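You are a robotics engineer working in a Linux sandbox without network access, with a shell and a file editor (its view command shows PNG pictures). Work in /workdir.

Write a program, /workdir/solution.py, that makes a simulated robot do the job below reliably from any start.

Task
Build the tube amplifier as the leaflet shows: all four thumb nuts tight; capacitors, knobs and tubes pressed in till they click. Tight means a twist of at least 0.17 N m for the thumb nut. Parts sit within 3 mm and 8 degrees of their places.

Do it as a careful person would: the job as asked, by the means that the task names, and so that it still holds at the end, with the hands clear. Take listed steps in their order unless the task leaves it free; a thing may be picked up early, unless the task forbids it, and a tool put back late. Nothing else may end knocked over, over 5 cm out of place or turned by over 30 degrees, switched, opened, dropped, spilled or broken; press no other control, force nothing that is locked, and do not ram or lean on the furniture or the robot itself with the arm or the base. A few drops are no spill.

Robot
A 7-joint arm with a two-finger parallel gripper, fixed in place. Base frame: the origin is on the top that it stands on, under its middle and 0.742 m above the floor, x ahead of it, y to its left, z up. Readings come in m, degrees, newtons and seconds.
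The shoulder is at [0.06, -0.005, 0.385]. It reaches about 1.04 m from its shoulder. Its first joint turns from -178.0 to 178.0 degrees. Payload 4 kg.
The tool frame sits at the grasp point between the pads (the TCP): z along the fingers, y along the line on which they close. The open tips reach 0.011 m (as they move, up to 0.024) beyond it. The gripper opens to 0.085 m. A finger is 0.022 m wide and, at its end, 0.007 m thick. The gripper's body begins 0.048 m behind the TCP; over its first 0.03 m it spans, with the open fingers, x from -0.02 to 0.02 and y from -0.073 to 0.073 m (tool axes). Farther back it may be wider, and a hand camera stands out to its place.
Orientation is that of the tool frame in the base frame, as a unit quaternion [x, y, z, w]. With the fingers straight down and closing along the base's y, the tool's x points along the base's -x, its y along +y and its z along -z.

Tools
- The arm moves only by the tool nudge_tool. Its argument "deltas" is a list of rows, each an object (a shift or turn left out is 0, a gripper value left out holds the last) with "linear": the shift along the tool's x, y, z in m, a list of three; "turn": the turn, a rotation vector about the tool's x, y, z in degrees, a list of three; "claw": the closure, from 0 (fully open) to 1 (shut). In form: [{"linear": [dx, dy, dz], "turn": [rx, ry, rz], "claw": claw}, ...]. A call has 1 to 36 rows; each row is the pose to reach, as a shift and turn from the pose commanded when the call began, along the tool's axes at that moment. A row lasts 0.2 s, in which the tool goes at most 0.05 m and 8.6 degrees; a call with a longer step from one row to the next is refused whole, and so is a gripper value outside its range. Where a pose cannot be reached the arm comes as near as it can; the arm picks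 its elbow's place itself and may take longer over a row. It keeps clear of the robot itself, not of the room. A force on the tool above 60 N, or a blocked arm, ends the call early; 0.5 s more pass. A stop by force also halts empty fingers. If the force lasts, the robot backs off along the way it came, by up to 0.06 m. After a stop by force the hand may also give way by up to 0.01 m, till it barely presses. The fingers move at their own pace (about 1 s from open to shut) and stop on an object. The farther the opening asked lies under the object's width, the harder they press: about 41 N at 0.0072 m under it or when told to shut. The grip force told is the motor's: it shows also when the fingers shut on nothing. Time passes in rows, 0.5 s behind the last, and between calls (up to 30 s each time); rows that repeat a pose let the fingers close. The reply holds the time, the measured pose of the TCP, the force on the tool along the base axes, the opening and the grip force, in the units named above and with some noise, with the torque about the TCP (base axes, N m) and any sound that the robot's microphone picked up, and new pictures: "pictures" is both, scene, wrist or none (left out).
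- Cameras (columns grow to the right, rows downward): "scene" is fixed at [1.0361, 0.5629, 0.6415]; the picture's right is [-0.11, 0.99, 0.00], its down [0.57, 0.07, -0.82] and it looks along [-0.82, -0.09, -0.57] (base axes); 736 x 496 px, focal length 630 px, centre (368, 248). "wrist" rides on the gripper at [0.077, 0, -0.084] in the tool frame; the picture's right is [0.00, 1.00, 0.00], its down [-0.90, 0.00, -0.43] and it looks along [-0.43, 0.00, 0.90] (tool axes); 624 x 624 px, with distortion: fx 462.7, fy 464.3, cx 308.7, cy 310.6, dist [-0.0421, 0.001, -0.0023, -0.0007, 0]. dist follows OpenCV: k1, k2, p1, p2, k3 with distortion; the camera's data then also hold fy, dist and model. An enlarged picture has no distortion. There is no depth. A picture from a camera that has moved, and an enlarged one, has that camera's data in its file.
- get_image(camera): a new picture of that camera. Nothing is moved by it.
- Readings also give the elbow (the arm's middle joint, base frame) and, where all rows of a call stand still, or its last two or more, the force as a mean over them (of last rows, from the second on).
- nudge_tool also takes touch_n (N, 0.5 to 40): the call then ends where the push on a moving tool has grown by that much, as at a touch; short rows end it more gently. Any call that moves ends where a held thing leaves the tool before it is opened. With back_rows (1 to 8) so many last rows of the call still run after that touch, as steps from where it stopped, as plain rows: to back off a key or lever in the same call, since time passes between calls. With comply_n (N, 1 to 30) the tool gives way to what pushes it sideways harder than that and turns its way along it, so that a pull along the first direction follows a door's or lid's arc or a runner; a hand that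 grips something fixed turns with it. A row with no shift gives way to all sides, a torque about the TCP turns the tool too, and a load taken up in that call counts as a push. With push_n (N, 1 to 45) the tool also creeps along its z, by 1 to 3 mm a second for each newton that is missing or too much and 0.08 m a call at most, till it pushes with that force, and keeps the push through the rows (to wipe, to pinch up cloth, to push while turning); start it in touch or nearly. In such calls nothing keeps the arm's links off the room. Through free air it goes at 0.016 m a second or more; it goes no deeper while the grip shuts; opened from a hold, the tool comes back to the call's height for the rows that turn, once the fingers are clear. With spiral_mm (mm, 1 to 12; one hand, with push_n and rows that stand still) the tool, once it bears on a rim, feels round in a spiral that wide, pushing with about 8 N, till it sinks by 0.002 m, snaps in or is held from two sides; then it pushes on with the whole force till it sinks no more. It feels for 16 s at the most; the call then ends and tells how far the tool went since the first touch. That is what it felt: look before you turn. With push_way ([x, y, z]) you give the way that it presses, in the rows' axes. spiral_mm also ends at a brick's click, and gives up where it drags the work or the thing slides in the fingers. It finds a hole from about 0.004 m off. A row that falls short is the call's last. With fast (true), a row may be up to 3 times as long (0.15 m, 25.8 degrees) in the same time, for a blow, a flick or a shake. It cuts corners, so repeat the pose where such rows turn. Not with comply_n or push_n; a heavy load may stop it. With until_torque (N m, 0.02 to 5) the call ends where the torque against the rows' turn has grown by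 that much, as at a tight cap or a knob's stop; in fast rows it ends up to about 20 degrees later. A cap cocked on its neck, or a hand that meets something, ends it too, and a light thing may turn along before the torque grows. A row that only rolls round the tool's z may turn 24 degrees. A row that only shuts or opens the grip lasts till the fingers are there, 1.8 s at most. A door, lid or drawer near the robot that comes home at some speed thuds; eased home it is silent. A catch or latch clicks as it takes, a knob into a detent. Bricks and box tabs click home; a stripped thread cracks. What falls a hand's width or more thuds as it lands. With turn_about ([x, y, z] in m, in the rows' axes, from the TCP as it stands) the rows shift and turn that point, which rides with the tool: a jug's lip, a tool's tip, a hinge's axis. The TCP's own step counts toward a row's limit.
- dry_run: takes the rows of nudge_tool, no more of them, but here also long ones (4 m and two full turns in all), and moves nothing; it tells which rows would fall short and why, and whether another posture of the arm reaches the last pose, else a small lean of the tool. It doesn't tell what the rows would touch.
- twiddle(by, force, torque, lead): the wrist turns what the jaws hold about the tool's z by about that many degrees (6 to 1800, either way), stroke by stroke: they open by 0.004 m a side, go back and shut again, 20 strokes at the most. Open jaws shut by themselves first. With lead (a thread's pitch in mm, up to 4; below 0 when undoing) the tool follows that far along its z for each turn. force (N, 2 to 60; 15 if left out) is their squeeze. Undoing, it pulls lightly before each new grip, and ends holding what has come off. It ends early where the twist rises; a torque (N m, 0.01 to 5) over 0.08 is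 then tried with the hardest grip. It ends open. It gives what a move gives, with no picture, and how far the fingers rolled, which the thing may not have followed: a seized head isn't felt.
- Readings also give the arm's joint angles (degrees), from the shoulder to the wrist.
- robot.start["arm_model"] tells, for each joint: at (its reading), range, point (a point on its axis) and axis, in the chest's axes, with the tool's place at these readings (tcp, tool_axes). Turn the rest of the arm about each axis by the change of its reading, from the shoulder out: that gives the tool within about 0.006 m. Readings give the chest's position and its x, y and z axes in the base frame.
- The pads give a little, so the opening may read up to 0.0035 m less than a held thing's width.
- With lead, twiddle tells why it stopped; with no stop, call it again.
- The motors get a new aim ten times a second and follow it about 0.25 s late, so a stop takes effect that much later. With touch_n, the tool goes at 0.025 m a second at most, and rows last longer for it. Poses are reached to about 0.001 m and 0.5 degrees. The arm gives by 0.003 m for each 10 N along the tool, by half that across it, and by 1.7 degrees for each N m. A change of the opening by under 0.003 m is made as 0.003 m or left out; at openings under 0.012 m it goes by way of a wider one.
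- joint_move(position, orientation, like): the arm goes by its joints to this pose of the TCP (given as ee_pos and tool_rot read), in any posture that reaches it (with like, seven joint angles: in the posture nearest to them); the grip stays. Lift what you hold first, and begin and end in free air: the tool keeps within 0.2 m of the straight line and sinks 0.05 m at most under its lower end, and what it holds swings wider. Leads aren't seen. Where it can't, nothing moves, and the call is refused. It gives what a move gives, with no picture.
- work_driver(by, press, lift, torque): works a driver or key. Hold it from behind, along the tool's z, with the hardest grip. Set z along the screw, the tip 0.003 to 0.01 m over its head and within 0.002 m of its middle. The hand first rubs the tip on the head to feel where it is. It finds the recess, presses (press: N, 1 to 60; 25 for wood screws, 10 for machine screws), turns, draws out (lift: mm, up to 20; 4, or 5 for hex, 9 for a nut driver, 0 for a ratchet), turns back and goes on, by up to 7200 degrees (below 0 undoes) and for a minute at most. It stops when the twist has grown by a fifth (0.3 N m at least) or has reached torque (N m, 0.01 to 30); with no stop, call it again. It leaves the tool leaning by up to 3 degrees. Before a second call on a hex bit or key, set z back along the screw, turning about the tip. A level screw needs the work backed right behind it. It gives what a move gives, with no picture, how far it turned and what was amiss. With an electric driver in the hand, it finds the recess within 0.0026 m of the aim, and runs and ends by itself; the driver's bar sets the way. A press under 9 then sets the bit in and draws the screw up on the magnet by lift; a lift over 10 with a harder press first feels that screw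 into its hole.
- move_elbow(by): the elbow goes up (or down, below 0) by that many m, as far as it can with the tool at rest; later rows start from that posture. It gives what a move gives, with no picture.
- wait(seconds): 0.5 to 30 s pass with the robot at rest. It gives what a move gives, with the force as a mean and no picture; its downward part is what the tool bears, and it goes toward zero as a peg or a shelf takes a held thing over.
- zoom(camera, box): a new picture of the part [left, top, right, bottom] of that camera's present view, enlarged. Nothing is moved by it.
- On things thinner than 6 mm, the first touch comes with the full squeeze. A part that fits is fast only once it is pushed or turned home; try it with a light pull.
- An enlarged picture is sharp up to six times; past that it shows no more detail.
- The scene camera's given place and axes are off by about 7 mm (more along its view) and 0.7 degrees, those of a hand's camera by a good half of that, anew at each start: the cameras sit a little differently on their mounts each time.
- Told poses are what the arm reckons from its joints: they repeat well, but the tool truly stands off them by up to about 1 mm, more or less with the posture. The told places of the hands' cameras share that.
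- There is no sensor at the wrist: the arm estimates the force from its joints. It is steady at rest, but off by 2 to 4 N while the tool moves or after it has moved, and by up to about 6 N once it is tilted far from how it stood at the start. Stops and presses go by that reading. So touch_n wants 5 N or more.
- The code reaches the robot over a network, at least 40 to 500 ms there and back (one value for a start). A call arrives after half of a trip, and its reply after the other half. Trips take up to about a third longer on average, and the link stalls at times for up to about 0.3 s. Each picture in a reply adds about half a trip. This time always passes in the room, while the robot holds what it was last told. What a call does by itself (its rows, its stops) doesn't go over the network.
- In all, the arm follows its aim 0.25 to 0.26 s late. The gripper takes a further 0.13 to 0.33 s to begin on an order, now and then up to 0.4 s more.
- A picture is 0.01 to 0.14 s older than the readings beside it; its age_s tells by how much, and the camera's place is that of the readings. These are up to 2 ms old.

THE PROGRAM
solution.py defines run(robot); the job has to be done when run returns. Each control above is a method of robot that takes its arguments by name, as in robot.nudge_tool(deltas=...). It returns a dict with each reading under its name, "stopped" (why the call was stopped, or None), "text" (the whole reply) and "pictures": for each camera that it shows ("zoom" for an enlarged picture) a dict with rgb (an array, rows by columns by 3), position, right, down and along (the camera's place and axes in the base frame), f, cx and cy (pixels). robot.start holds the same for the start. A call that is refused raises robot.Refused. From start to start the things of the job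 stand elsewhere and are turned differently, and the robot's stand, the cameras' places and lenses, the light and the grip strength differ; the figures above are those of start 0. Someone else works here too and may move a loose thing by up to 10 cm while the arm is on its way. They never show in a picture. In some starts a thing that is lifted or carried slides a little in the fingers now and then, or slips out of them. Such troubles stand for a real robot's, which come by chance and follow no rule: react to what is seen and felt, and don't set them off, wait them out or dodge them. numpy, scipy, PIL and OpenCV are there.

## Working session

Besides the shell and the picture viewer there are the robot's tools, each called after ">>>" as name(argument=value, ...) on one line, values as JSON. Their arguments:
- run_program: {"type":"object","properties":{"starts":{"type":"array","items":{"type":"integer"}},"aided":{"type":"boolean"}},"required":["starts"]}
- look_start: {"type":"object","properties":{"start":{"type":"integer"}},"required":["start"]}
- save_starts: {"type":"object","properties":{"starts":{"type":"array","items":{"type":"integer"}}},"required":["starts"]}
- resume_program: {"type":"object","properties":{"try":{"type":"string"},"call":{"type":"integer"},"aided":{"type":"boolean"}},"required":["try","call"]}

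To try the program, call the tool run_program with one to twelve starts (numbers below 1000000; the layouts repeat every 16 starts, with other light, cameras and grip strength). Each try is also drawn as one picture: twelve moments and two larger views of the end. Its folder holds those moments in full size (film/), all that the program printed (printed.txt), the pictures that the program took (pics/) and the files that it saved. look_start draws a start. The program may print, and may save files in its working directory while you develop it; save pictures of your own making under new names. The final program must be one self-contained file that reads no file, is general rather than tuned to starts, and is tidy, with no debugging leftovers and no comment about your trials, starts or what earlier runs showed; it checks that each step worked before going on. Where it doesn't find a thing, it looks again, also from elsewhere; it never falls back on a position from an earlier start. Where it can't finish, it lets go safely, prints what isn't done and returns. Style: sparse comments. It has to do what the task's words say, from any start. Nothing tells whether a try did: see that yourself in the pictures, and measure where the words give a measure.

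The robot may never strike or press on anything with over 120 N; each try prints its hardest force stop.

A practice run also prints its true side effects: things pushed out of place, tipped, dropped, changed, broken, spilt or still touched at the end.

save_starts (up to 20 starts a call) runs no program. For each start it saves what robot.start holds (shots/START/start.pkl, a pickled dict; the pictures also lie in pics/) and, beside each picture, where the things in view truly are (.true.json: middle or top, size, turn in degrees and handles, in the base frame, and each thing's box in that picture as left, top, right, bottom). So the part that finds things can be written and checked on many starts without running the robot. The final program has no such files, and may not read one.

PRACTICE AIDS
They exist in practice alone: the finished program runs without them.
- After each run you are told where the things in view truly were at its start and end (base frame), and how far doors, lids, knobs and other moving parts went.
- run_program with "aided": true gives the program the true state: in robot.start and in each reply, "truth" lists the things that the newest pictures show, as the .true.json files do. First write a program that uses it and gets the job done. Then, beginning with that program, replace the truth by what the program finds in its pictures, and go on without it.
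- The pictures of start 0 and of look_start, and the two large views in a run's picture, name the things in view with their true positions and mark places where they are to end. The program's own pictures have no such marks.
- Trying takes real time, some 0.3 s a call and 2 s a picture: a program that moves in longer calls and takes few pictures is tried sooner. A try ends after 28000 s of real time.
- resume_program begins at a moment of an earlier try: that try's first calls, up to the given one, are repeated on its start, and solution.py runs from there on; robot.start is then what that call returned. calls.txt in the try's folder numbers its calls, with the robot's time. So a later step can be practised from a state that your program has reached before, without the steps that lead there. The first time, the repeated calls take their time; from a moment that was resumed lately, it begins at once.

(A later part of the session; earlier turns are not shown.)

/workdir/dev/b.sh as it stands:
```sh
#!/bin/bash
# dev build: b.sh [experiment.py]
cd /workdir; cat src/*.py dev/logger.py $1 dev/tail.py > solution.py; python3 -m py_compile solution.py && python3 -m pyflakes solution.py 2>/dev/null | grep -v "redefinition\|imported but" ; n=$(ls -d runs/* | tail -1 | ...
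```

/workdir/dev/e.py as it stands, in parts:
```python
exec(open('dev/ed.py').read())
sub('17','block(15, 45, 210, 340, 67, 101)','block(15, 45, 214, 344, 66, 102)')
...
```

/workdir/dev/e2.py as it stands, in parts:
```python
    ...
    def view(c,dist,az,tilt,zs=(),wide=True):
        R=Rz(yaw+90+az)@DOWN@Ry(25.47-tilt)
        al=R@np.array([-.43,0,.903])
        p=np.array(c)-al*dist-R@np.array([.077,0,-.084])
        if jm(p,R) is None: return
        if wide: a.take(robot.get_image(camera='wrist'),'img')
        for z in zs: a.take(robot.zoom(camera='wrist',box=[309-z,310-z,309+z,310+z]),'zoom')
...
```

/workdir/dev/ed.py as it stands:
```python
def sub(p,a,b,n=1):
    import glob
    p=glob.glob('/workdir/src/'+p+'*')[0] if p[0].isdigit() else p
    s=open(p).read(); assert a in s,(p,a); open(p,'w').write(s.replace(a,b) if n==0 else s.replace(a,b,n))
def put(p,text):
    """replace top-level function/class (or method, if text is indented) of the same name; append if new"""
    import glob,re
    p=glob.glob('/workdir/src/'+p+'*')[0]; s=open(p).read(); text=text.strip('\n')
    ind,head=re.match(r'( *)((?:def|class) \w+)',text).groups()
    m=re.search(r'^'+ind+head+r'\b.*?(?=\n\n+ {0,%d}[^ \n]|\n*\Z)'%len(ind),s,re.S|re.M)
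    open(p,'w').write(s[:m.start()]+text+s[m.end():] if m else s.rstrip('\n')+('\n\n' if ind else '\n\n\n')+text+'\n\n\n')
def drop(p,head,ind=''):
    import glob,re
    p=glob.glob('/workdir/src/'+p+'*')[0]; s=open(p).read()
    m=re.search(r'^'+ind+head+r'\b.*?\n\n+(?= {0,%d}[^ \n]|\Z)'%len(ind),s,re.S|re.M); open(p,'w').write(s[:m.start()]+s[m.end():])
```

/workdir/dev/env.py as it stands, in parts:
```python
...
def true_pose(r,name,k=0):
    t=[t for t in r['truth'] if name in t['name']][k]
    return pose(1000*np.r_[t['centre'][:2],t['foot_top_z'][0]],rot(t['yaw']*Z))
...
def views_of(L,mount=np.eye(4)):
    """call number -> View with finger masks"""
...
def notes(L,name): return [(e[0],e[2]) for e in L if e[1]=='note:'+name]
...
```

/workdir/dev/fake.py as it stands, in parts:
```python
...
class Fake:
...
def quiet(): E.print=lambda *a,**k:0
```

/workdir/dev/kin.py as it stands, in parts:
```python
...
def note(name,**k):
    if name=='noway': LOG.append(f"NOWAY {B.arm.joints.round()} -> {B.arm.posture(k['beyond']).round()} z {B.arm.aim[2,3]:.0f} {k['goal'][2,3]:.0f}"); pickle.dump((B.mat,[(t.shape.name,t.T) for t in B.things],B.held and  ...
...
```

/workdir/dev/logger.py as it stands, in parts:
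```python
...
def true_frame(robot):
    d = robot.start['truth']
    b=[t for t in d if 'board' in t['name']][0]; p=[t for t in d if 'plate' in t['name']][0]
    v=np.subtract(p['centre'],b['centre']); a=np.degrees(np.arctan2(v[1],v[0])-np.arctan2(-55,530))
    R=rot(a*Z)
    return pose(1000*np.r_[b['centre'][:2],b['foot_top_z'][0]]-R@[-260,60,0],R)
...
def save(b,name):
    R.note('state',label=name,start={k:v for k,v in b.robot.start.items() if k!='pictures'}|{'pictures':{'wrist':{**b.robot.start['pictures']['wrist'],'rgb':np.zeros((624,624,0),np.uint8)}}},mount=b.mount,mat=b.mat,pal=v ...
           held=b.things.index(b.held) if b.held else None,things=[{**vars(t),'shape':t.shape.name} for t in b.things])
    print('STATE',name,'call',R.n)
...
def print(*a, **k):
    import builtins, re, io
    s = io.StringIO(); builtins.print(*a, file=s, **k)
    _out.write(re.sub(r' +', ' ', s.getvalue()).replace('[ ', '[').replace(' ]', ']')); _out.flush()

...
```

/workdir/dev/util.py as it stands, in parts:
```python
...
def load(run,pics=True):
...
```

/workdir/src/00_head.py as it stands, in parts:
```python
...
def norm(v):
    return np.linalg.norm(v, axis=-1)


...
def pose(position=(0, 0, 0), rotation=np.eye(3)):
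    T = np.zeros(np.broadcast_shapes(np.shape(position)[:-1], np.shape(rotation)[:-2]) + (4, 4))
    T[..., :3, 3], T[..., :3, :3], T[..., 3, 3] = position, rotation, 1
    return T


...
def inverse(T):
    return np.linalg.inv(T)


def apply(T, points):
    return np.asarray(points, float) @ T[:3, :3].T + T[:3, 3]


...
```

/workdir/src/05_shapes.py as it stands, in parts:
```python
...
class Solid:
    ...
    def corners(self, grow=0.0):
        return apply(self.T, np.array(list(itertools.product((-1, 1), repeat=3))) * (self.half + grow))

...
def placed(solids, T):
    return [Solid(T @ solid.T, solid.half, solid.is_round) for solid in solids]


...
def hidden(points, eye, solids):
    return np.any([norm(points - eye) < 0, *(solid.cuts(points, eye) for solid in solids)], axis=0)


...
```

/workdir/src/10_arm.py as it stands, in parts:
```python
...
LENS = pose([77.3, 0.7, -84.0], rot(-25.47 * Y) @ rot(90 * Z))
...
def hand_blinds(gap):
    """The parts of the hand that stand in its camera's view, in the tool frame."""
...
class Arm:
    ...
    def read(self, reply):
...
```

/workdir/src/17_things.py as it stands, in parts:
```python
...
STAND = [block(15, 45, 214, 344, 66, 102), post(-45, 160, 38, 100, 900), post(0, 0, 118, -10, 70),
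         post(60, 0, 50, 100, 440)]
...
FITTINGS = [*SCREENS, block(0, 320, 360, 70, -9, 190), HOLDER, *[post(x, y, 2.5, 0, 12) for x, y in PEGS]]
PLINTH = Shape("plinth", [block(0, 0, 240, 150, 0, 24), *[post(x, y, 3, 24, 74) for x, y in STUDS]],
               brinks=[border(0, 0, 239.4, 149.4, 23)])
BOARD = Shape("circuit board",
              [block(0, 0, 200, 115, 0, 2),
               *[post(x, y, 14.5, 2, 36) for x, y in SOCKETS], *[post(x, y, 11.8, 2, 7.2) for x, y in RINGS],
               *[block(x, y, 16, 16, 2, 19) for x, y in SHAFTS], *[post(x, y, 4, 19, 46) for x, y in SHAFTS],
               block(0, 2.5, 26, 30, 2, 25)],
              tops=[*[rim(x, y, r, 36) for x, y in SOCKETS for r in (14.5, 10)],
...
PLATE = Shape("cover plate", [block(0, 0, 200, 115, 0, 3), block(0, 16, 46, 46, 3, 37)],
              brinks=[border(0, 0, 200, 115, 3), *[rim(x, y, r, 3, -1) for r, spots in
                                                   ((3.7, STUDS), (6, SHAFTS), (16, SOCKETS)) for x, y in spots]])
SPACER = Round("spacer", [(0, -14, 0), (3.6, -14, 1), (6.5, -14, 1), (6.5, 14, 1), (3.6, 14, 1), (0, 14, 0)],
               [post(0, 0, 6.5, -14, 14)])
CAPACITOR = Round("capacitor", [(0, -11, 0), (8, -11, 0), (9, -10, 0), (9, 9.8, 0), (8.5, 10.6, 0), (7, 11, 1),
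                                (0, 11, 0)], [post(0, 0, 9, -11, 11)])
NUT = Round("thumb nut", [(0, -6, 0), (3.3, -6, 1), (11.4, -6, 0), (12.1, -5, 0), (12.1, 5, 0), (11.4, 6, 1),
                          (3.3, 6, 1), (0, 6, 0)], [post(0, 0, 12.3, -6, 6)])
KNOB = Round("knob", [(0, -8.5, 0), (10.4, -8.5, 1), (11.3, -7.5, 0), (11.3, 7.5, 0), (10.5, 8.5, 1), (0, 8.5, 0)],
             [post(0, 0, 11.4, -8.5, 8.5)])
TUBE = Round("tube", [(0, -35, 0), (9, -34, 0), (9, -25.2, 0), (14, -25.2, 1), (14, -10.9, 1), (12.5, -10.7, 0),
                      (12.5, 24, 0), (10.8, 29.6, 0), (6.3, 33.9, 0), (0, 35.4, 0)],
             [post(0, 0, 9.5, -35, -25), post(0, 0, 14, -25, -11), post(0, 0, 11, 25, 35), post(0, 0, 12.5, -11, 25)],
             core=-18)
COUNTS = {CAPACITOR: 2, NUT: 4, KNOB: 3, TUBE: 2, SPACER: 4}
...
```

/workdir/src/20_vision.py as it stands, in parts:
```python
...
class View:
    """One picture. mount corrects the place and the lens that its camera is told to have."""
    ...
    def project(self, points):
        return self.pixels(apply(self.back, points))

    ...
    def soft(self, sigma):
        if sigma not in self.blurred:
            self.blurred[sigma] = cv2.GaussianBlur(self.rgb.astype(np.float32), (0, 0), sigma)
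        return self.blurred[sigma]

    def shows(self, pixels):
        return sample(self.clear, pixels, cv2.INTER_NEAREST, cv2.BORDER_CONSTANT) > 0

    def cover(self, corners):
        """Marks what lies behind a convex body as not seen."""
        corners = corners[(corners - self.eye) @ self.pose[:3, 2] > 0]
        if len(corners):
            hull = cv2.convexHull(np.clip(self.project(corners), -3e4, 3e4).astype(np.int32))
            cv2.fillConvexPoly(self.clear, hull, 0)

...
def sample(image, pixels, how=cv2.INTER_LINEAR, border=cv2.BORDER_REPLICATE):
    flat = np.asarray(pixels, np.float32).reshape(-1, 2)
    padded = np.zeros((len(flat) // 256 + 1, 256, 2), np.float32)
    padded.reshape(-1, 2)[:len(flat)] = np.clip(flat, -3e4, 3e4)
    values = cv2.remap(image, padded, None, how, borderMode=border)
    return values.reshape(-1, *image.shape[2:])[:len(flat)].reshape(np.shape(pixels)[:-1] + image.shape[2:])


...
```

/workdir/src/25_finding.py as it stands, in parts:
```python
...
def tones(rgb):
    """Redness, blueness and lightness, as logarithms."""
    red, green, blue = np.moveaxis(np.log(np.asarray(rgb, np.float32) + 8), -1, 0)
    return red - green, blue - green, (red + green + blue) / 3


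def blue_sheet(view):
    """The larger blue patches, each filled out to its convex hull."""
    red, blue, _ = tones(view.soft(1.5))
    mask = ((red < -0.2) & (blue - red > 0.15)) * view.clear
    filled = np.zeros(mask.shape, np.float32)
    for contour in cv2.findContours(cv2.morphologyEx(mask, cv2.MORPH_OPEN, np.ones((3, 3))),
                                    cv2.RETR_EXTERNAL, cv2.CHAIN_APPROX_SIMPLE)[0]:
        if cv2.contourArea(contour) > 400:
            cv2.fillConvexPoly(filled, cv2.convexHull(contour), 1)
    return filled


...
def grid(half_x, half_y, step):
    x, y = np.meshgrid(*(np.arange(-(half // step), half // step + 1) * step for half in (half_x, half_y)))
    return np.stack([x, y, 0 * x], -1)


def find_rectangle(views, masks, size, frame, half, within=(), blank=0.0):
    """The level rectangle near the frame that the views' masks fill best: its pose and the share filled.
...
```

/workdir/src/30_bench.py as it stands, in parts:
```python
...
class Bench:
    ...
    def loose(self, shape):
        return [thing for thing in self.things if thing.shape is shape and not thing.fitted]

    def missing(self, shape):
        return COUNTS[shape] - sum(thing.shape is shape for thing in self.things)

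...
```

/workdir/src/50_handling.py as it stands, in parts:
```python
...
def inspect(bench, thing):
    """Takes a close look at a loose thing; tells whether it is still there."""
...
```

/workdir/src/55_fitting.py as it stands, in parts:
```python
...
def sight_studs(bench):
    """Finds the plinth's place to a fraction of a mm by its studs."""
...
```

```bash
cd /workdir; export OMP_NUM_THREADS=1; cat > dev/col.py <<'EOF'
from fake import *
import os
rows={}
for d in sorted(os.listdir('shots'),key=int):
    f=Fake(d)
    try: M=true_frame(f)
    except Exception: continue
    row={}
    for cam in ('scene','wrist'):
        v=View(f.start['pictures'][cam],np.eye(4))
        if cam=='wrist':
            for s in placed(hand_blinds(85),v.told@inverse(LENS)): v.cover(s.corners(6))
        things={sh:true_pose(f.start,n) for sh,n in ((PLINTH,'plinth'),(BOARD,'circuit'),(PLATE,'plate'))}
        sol=STAND+placed(FITTINGS,M)+[s for sh,T in things.items() for s in placed(sh.solids,T)]
        for name,P in (('mat',apply(M,grid(405,145,5))),('table',apply(M,grid(400,60,5)+[0,-240,-9])),('plinth',apply(things[PLINTH],grid(105,60,5)+24.5*Z)),('board',apply(things[BOARD],grid(90,48,5)+2.5*Z)),('plate',apply(things[PLATE],grid(90,48,5)+3.5*Z))):
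            P=P.reshape(-1,3); px=v.project(P); k=v.shows(px)&~hidden(P,v.eye,sol)
            if k.sum()>60: row[cam,name]=np.median(np.transpose(tones(sample(v.soft(1.5),px[k]))),0)
            if name=='mat' and k.sum()>60: row[cam,'noise']=np.array([np.median(np.abs(sample(v.rgb.astype(np.float32)-v.soft(1.5),px[k],cv2.INTER_NEAREST)))]*3)
        g=v.rgb.mean(2).astype(np.float32); e=lambda im:np.sort(np.hypot(*np.gradient(im)).ravel())[-2000:].mean()
        row[cam,'sharp']=np.array([e(g)/e(cv2.GaussianBlur(g,(0,0),1.5))]*3)
    rows[int(d)]=row
pickle.dump(rows,open('dev/cols.pkl','wb'))
for key in sorted({k for r in rows.values() for k in r}):
    S=[s for s in rows if key in rows[s]]; A=np.array([rows[s][key] for s in S])
    print(key,len(S),*[f"{np.percentile(A[:,i],[0,5,50,95,100])} {S[A[:,i].argmin()]},{S[A[:,i].argmax()]} |" for i in range(1 if key[1] in('noise','sharp') else 3)])
print(rows[124])
EOF
python3 dev/col.py
```

```text
('scene', 'board') 184 [-1.59 -1.16 -0.85 -0.3 0.21] 217,200 | [-0.75 -0.55 -0.31 -0.1 -0.01] 290,18 | [3.38 3.9 4.16 4.46 4.73] 200,337 |
('scene', 'mat') 186 [-0.67 -0.51 -0.37 -0.25 -0.2] 329,296 | [0.02 0.08 0.19 0.31 0.4] 237,217 | [4.26 4.42 4.59 4.84 4.92] 214,236 |
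('scene', 'noise') 186 [0.68 0.79 1.24 2. 2.59] 302,296 |
('scene', 'plate') 186 [-0.18 -0.1 -0.01 0.07 0.1] 335,290 | [-0.17 -0.1 -0.01 0.08 0.12] 201,304 | [4.54 4.71 4.96 5.2 5.38] 273,352 |
('scene', 'plinth') 186 [0.16 0.25 0.35 0.49 0.58] 335,290 | [-1.13 -0.88 -0.5 -0.24 -0.11] 351,266 | [3.72 3.89 4.15 4.38 4.65] 999999,238 |
('scene', 'sharp') 186 [2.12 2.3 2.85 3.54 3.71] 280,220 |
('scene', 'table') 186 [0.01 0.06 0.18 0.29 0.4] 254,200 | [-1.01 -0.7 -0.36 -0.17 -0.09] 213,11 | [4.61 4.78 5.04 5.24 5.4] 246,233 |
('wrist', 'board') 86 [-2.37 -1.93 -1.34 -1.03 -0.96] 301,227 | [-1.04 -0.93 -0.62 -0.38 -0.28] 353,217 | [3.51 3.76 4. 4.28 4.54] 214,7 |
('wrist', 'mat') 177 [-0.72 -0.54 -0.38 -0.26 -0.18] 347,316 | [0. 0.08 0.19 0.31 0.4] 318,217 | [4.3 4.44 4.65 4.87 5.07] 214,254 |
('wrist', 'noise') 177 [0.49 0.54 0.94 1.57 1.7] 351,215 |
('wrist', 'plate') 116 [-0.16 -0.11 -0.01 0.1 0.15] 276,3 | [-0.17 -0.12 -0.03 0.05 0.09] 318,226 | [4.36 4.51 4.91 5.41 5.55] 234,249 |
('wrist', 'plinth') 157 [0.18 0.24 0.38 0.53 0.62] 242,247 | [-1.29 -0.95 -0.58 -0.25 -0.05] 318,220 | [3.55 3.81 4.13 4.49 4.84] 234,337 |
('wrist', 'sharp') 186 [1.53 1.62 2.01 2.44 2.62] 207,343 |
('wrist', 'table') 166 [0.01 0.04 0.17 0.28 0.43] 263,3 | [-0.82 -0.62 -0.34 -0.16 -0.1] 318,244 | [4.69 4.83 5.08 5.31 5.41] 214,236 |
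{('scene', 'mat'): array([-0.25, 0.16, 4.85], dtype=float32), ('scene', 'noise'): array([2.05, 2.05, 2.05], dtype=float32), ('scene', 'table'): array([0.16, -0.53, 5.19], dtype=float32), ('scene', 'plinth'): array([0.38, -0.55, 4.3], dtype=float32), ('scene', 'board'): array([-0.42, -0.11, 4.52], dtype=float32), ('scene', 'plate'): array([0.03, -0.01, 5.11], dtype=float32), ('scene', 'sharp'): array([2.28, 2.28, 2.28], dtype=float32), ('wrist', 'mat'): array([-0.21, 0.09, 4.76], dtype=float32), ('wrist', 'noise'): array([1.45, 1.45, 1.45], dtype=float32), ('wrist', 'table'): array([0.19, -0.59, 5.13], dtype=float32), ('wrist', 'plinth'): array([0.46, -0.59, 4.33], dtype=float32), ('wrist', 'board'): array([-1.03, -0.67, 4.21], dtype=float32), ('wrist', 'sharp'): array([2.4, 2.4, 2.4], dtype=float32)}
```

```bash
cd /workdir; export OMP_NUM_THREADS=1; cat > dev/col2.py <<'EOF'
from fake import *
rows=pickle.load(open('dev/cols.pkl','rb'))
for cam in ('wrist','scene'):
  Q={}
  for s,r in rows.items():
    if (cam,'mat') not in r or (cam,'table') not in r: continue
    (mat_red,mat_blue,mat_light),(wood_red,wood_blue,wood_light)=r[cam,'mat'],r[cam,'table']
    Q.setdefault('matcool,span,dl',{})[s]=(mat_blue-mat_red,mat_blue-mat_red-wood_blue+wood_red,wood_light-mat_light)
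    for n in ('board','plinth','plate'):
        if (cam,n) not in r: continue
        red,blue,light=r[cam,n]; cool=(blue - red - wood_blue + wood_red) / (mat_blue - mat_red - wood_blue + wood_red)
        Q.setdefault(n,{})[s]={'board':(mat_blue - blue - 0.25, mat_red - red + 0.15),'plinth':(0.2 - cool, red - wood_red - 0.03, wood_light - light - 0.35),'plate':(cool - 0.17, 0.8 - cool, red - mat_red - 0.12, wood_red - red + 0.05)}[n]
  for n,q in Q.items():
    S=np.array(list(q)); A=np.array(list(q.values()))
    for i in range(A.shape[1]): print(cam,n,i,np.percentile(A[:,i],[0,2,10,50,100]),S[A[:,i].argsort()[:4]],S[A[:,i].argsort()[-2:]])
  if cam=='wrist':
    for key,i in ((('wrist','sharp'),0),(('wrist','noise'),0),(('wrist','mat'),0),(('wrist','mat'),1),(('wrist','mat'),2),(('wrist','table'),0),(('wrist','table'),1),(('wrist','table'),2)):
        S=np.array([s for s in rows if key in rows[s]]); A=np.array([rows[s][key][i] for s in S]); print(key,i,S[A.argsort()[:4]],S[A.argsort()[-4:]])
EOF
python3 dev/col2.py
```

```text
wrist matcool,span,dl 0 [0.3 0.39 0.43 0.58 0.9] [124 233 3 211] [273 275]
wrist matcool,span,dl 1 [0.82 0.89 0.93 1.09 1.52] [326 236 233 296] [214 268]
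wrist matcool,span,dl 2 [0.16 0.21 0.26 0.42 0.75] [246 282 254 306] [325 303]
wrist board 0 [0.33 0.35 0.39 0.54 0.91] [32 272 325 243] [347 255]
wrist board 1 [0.79 0.83 0.88 1.13 2.17] [326 342 9 209] [255 301]
wrist plinth 0 [0.2 0.25 0.36 0.62 1.2] [317 255 235 237] [326 343]
wrist plinth 1 [-0.03 0.02 0.09 0.2 0.41] [237 349 201 219] [340 216]
wrist plinth 2 [0.19 0.33 0.45 0.63 1.04] [349 237 289 235] [247 11]
wrist plate 0 [0.11 0.15 0.21 0.28 0.43] [15 260 334 247] [318 213]
wrist plate 1 [0.2 0.24 0.27 0.35 0.52] [213 318 302 6] [260 15]
wrist plate 2 [0.15 0.16 0.19 0.26 0.43] [6 200 296 316] [247 255]
wrist plate 3 [0.09 0.12 0.16 0.23 0.33] [265 306 203 213] [338 307]
('wrist', 'sharp') 0 [207 309 340 349] [249 202 2 343]
('wrist', 'noise') 0 [351 246 234 19] [265 245 274 215]
('wrist', 'mat') 0 [347 276 329 208] [325 124 3 316]
('wrist', 'mat') 1 [318 269 326 290] [351 275 273 217]
('wrist', 'mat') 2 [214 328 18 2] [236 265 7 254]
('wrist', 'table') 0 [263 10 330 300] [248 321 8 3]
('wrist', 'table') 1 [318 320 246 214] [329 226 349 244]
('wrist', 'table') 2 [214 294 2 234] [281 271 17 236]
scene matcool,span,dl 0 [0.3 0.39 0.43 0.56 0.96] [213 354 241 205] [329 217]
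scene matcool,span,dl 1 [0.81 0.88 0.96 1.14 1.58] [296 236 292 285] [268 344]
scene matcool,span,dl 2 [0.11 0.19 0.25 0.42 0.66] [7 306 6 289] [325 259]
scene board 0 [-0.08 0.01 0.08 0.25 0.61] [18 235 327 337] [290 306]
scene board 1 [-0.29 -0.2 0.26 0.63 1.19] [234 200 8 22] [301 217]
scene plinth 0 [-0.04 0.08 0.19 0.45 1.02] [213 277 4 310] [11 354]
scene plinth 1 [-0.04 -0.01 0.06 0.15 0.32] [296 239 219 238] [216 2]
scene plinth 2 [0.14 0.2 0.32 0.51 0.95] [238 340 293 239] [247 11]
scene plate 0 [0.16 0.19 0.25 0.33 0.52] [15 349 281 297] [7 213]
scene plate 1 [0.11 0.17 0.22 0.3 0.47] [213 7 318 277] [349 15]
scene plate 2 [0.12 0.14 0.17 0.24 0.42] [296 205 1006 18] [347 282]
scene plate 3 [0.11 0.15 0.18 0.24 0.42] [203 293 306 227] [219 283]
```

```bash
cd /workdir; export OMP_NUM_THREADS=1; cat > /tmp/e3.py <<'EOF'
exec(open('dev/ed.py').read())
sub('25',"""    mask = ((red < -0.2) & (blue - red > 0.15)) * view.clear
""","""    bluish = (blue - red > 0.15) & (blue > -0.1) & (view.clear > 0)
    mask = (bluish & (red < 0.5 * np.percentile(np.r_[red[bluish], -1], 30))).astype(np.uint8)
""")
sub('25',"red - wood_red - 0.03, wood_light - light - 0.35","red - wood_red + 0.08, wood_light - light - 0.33")
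EOF
python3 /tmp/e3.py; cat > dev/mat.py <<'EOF'
from fake import *
import os
quiet(); import builtins; P=builtins.print
if sys.argv[1]=='s':
  out=[]
  for d in sorted(os.listdir('shots'),key=int):
    f=Fake(d); M=true_frame(f); v=View(f.start['pictures']['scene'],np.eye(4))
    T,share=find_rectangle([v],[blue_sheet(v)],(840,320),pose([300,300,4]),900); out.append((round(float(norm((T-M)[:2,3]))),round(float(share),2),d))
  P(sorted(out)[-12:],sorted(out,key=lambda o:o[1])[:5])
else:
  for run in sorted(glob.glob('runs/03[01]_start*')+glob.glob('runs/029_start*')):
    L=load(run); f=Fake(0); f.start=L[0][3]; V=views_of(L); st=notes(L,'state'); M=st[0][1]['mat'] if st else true_frame(Fake(124))
    o=[]
    for gain in ([1,1,1],[1.14,1,.88],[.82,1,1.15],[1.12,1,1.15],[.85,1,.85]):
        vs=[View(f.start['pictures']['scene'],np.eye(4)),copy.copy(V[min(V)])]
        for v in vs: v.rgb=np.clip(v.rgb*np.array(gain),0,255).astype(np.uint8); v.blurred={}
        T,share=find_rectangle(vs,map(blue_sheet,vs),(840,320),pose([300,300,4]),900); o.append(f'{norm((T-M)[:2,3]):.0f}/{share:.2f}')
    P(run[5:],*o)
EOF
python3 dev/mat.py s > /tmp/m0.txt & python3 dev/mat.py r; wait; cat /tmp/m0.txt
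```

```text
029_start78 19/0.96 19/0.96 19/0.98 19/0.96 19/0.96
029_start82 4/0.95 4/0.94 9/0.97 4/0.94 9/0.96
029_start84 4/0.96 10/0.95 4/0.97 10/0.95 10/0.96
029_start86 7/0.93 7/0.90 13/0.96 7/0.91 7/0.94
029_start88 8/0.97 8/0.95 2/0.99 8/0.95 8/0.98
029_start89 16/0.94 16/0.94 16/0.96 16/0.94 16/0.96
030_start103 3/0.98 3/0.97 3/0.99 3/0.98 3/0.98
030_start104 2/0.93 5/0.73 2/0.95 2/0.92 2/0.94
030_start106 7/0.95 0/0.80 7/0.96 0/0.94 7/0.95
030_start107 7/0.96 0/0.76 7/0.98 7/0.95 0/0.96
030_start109 8/0.97 8/0.96 2/0.99 8/0.96 8/0.97
030_start96 0/1.00 0/0.99 7/0.99 0/0.99 0/1.00
030_start97 31/0.86 25/0.85 25/0.97 25/0.85 31/0.86
030_start98 11/0.94 11/0.93 11/0.96 11/0.94 16/0.95
031_start115 23/0.91 24/0.90 16/0.93 23/0.90 23/0.91
031_start116 15/0.93 15/0.60 3/0.99 15/0.92 15/0.90
031_start117 2/0.95 2/0.94 2/0.97 2/0.95 2/0.96
031_start118 10/0.97 14/0.94 10/0.99 14/0.97 14/0.97
031_start121 16/0.98 16/0.96 25/0.99 16/0.97 16/0.98
031_start124 4/0.91 883/0.00 7/0.97 7/0.91 7/0.91
031_start126 9/0.95 9/0.94 9/0.96 9/0.94 9/0.95
031_start127 2/0.95 2/0.94 2/0.98 2/0.94 2/0.94
[(34, 0.93, '296'), (34, 0.93, '346'), (34, 1.0, '351'), (35, 0.92, '337'), (35, 1.0, '18'), (35, 1.0, '233'), (37, 0.92, '212'), (37, 0.96, '231'), (38, 0.92, '273'), (41, 1.0, '19'), (45, 0.97, '276'), (48, 0.99, '6')] [(14, 0.8, '311'), (32, 0.83, '250'), (13, 0.88, '999999'), (11, 0.89, '200'), (27, 0.9, '228')]
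```

```bash
cd /workdir; sed -i 's/bluish = (blue - red > 0.15)/bluish = (blue - red > 0.12)/' src/25_finding.py; cat > dev/sv.py <<'EOF'
def build(bench,jobs):
    bench.arm.read(bench.robot.wait(seconds=0.5)); save(bench,'17')
    print('MISSING',{s.name:bench.missing(s) for s in COUNTS if bench.missing(s)})
    try: sight_studs(bench)
    except Trouble as t: print('TROUBLE',t)
    for shape in (CAPACITOR,KNOB,TUBE,NUT,SPACER):
        for t in bench.loose(shape)[:3 if shape is KNOB else 2 if shape in (TUBE,CAPACITOR) else 1]:
            R.note('insp',shape=shape.name,T=t.T)
            if not inspect(bench,t): print('LOST')
EOF
dev/b.sh dev/sv.py
```

```text
(no output)
```

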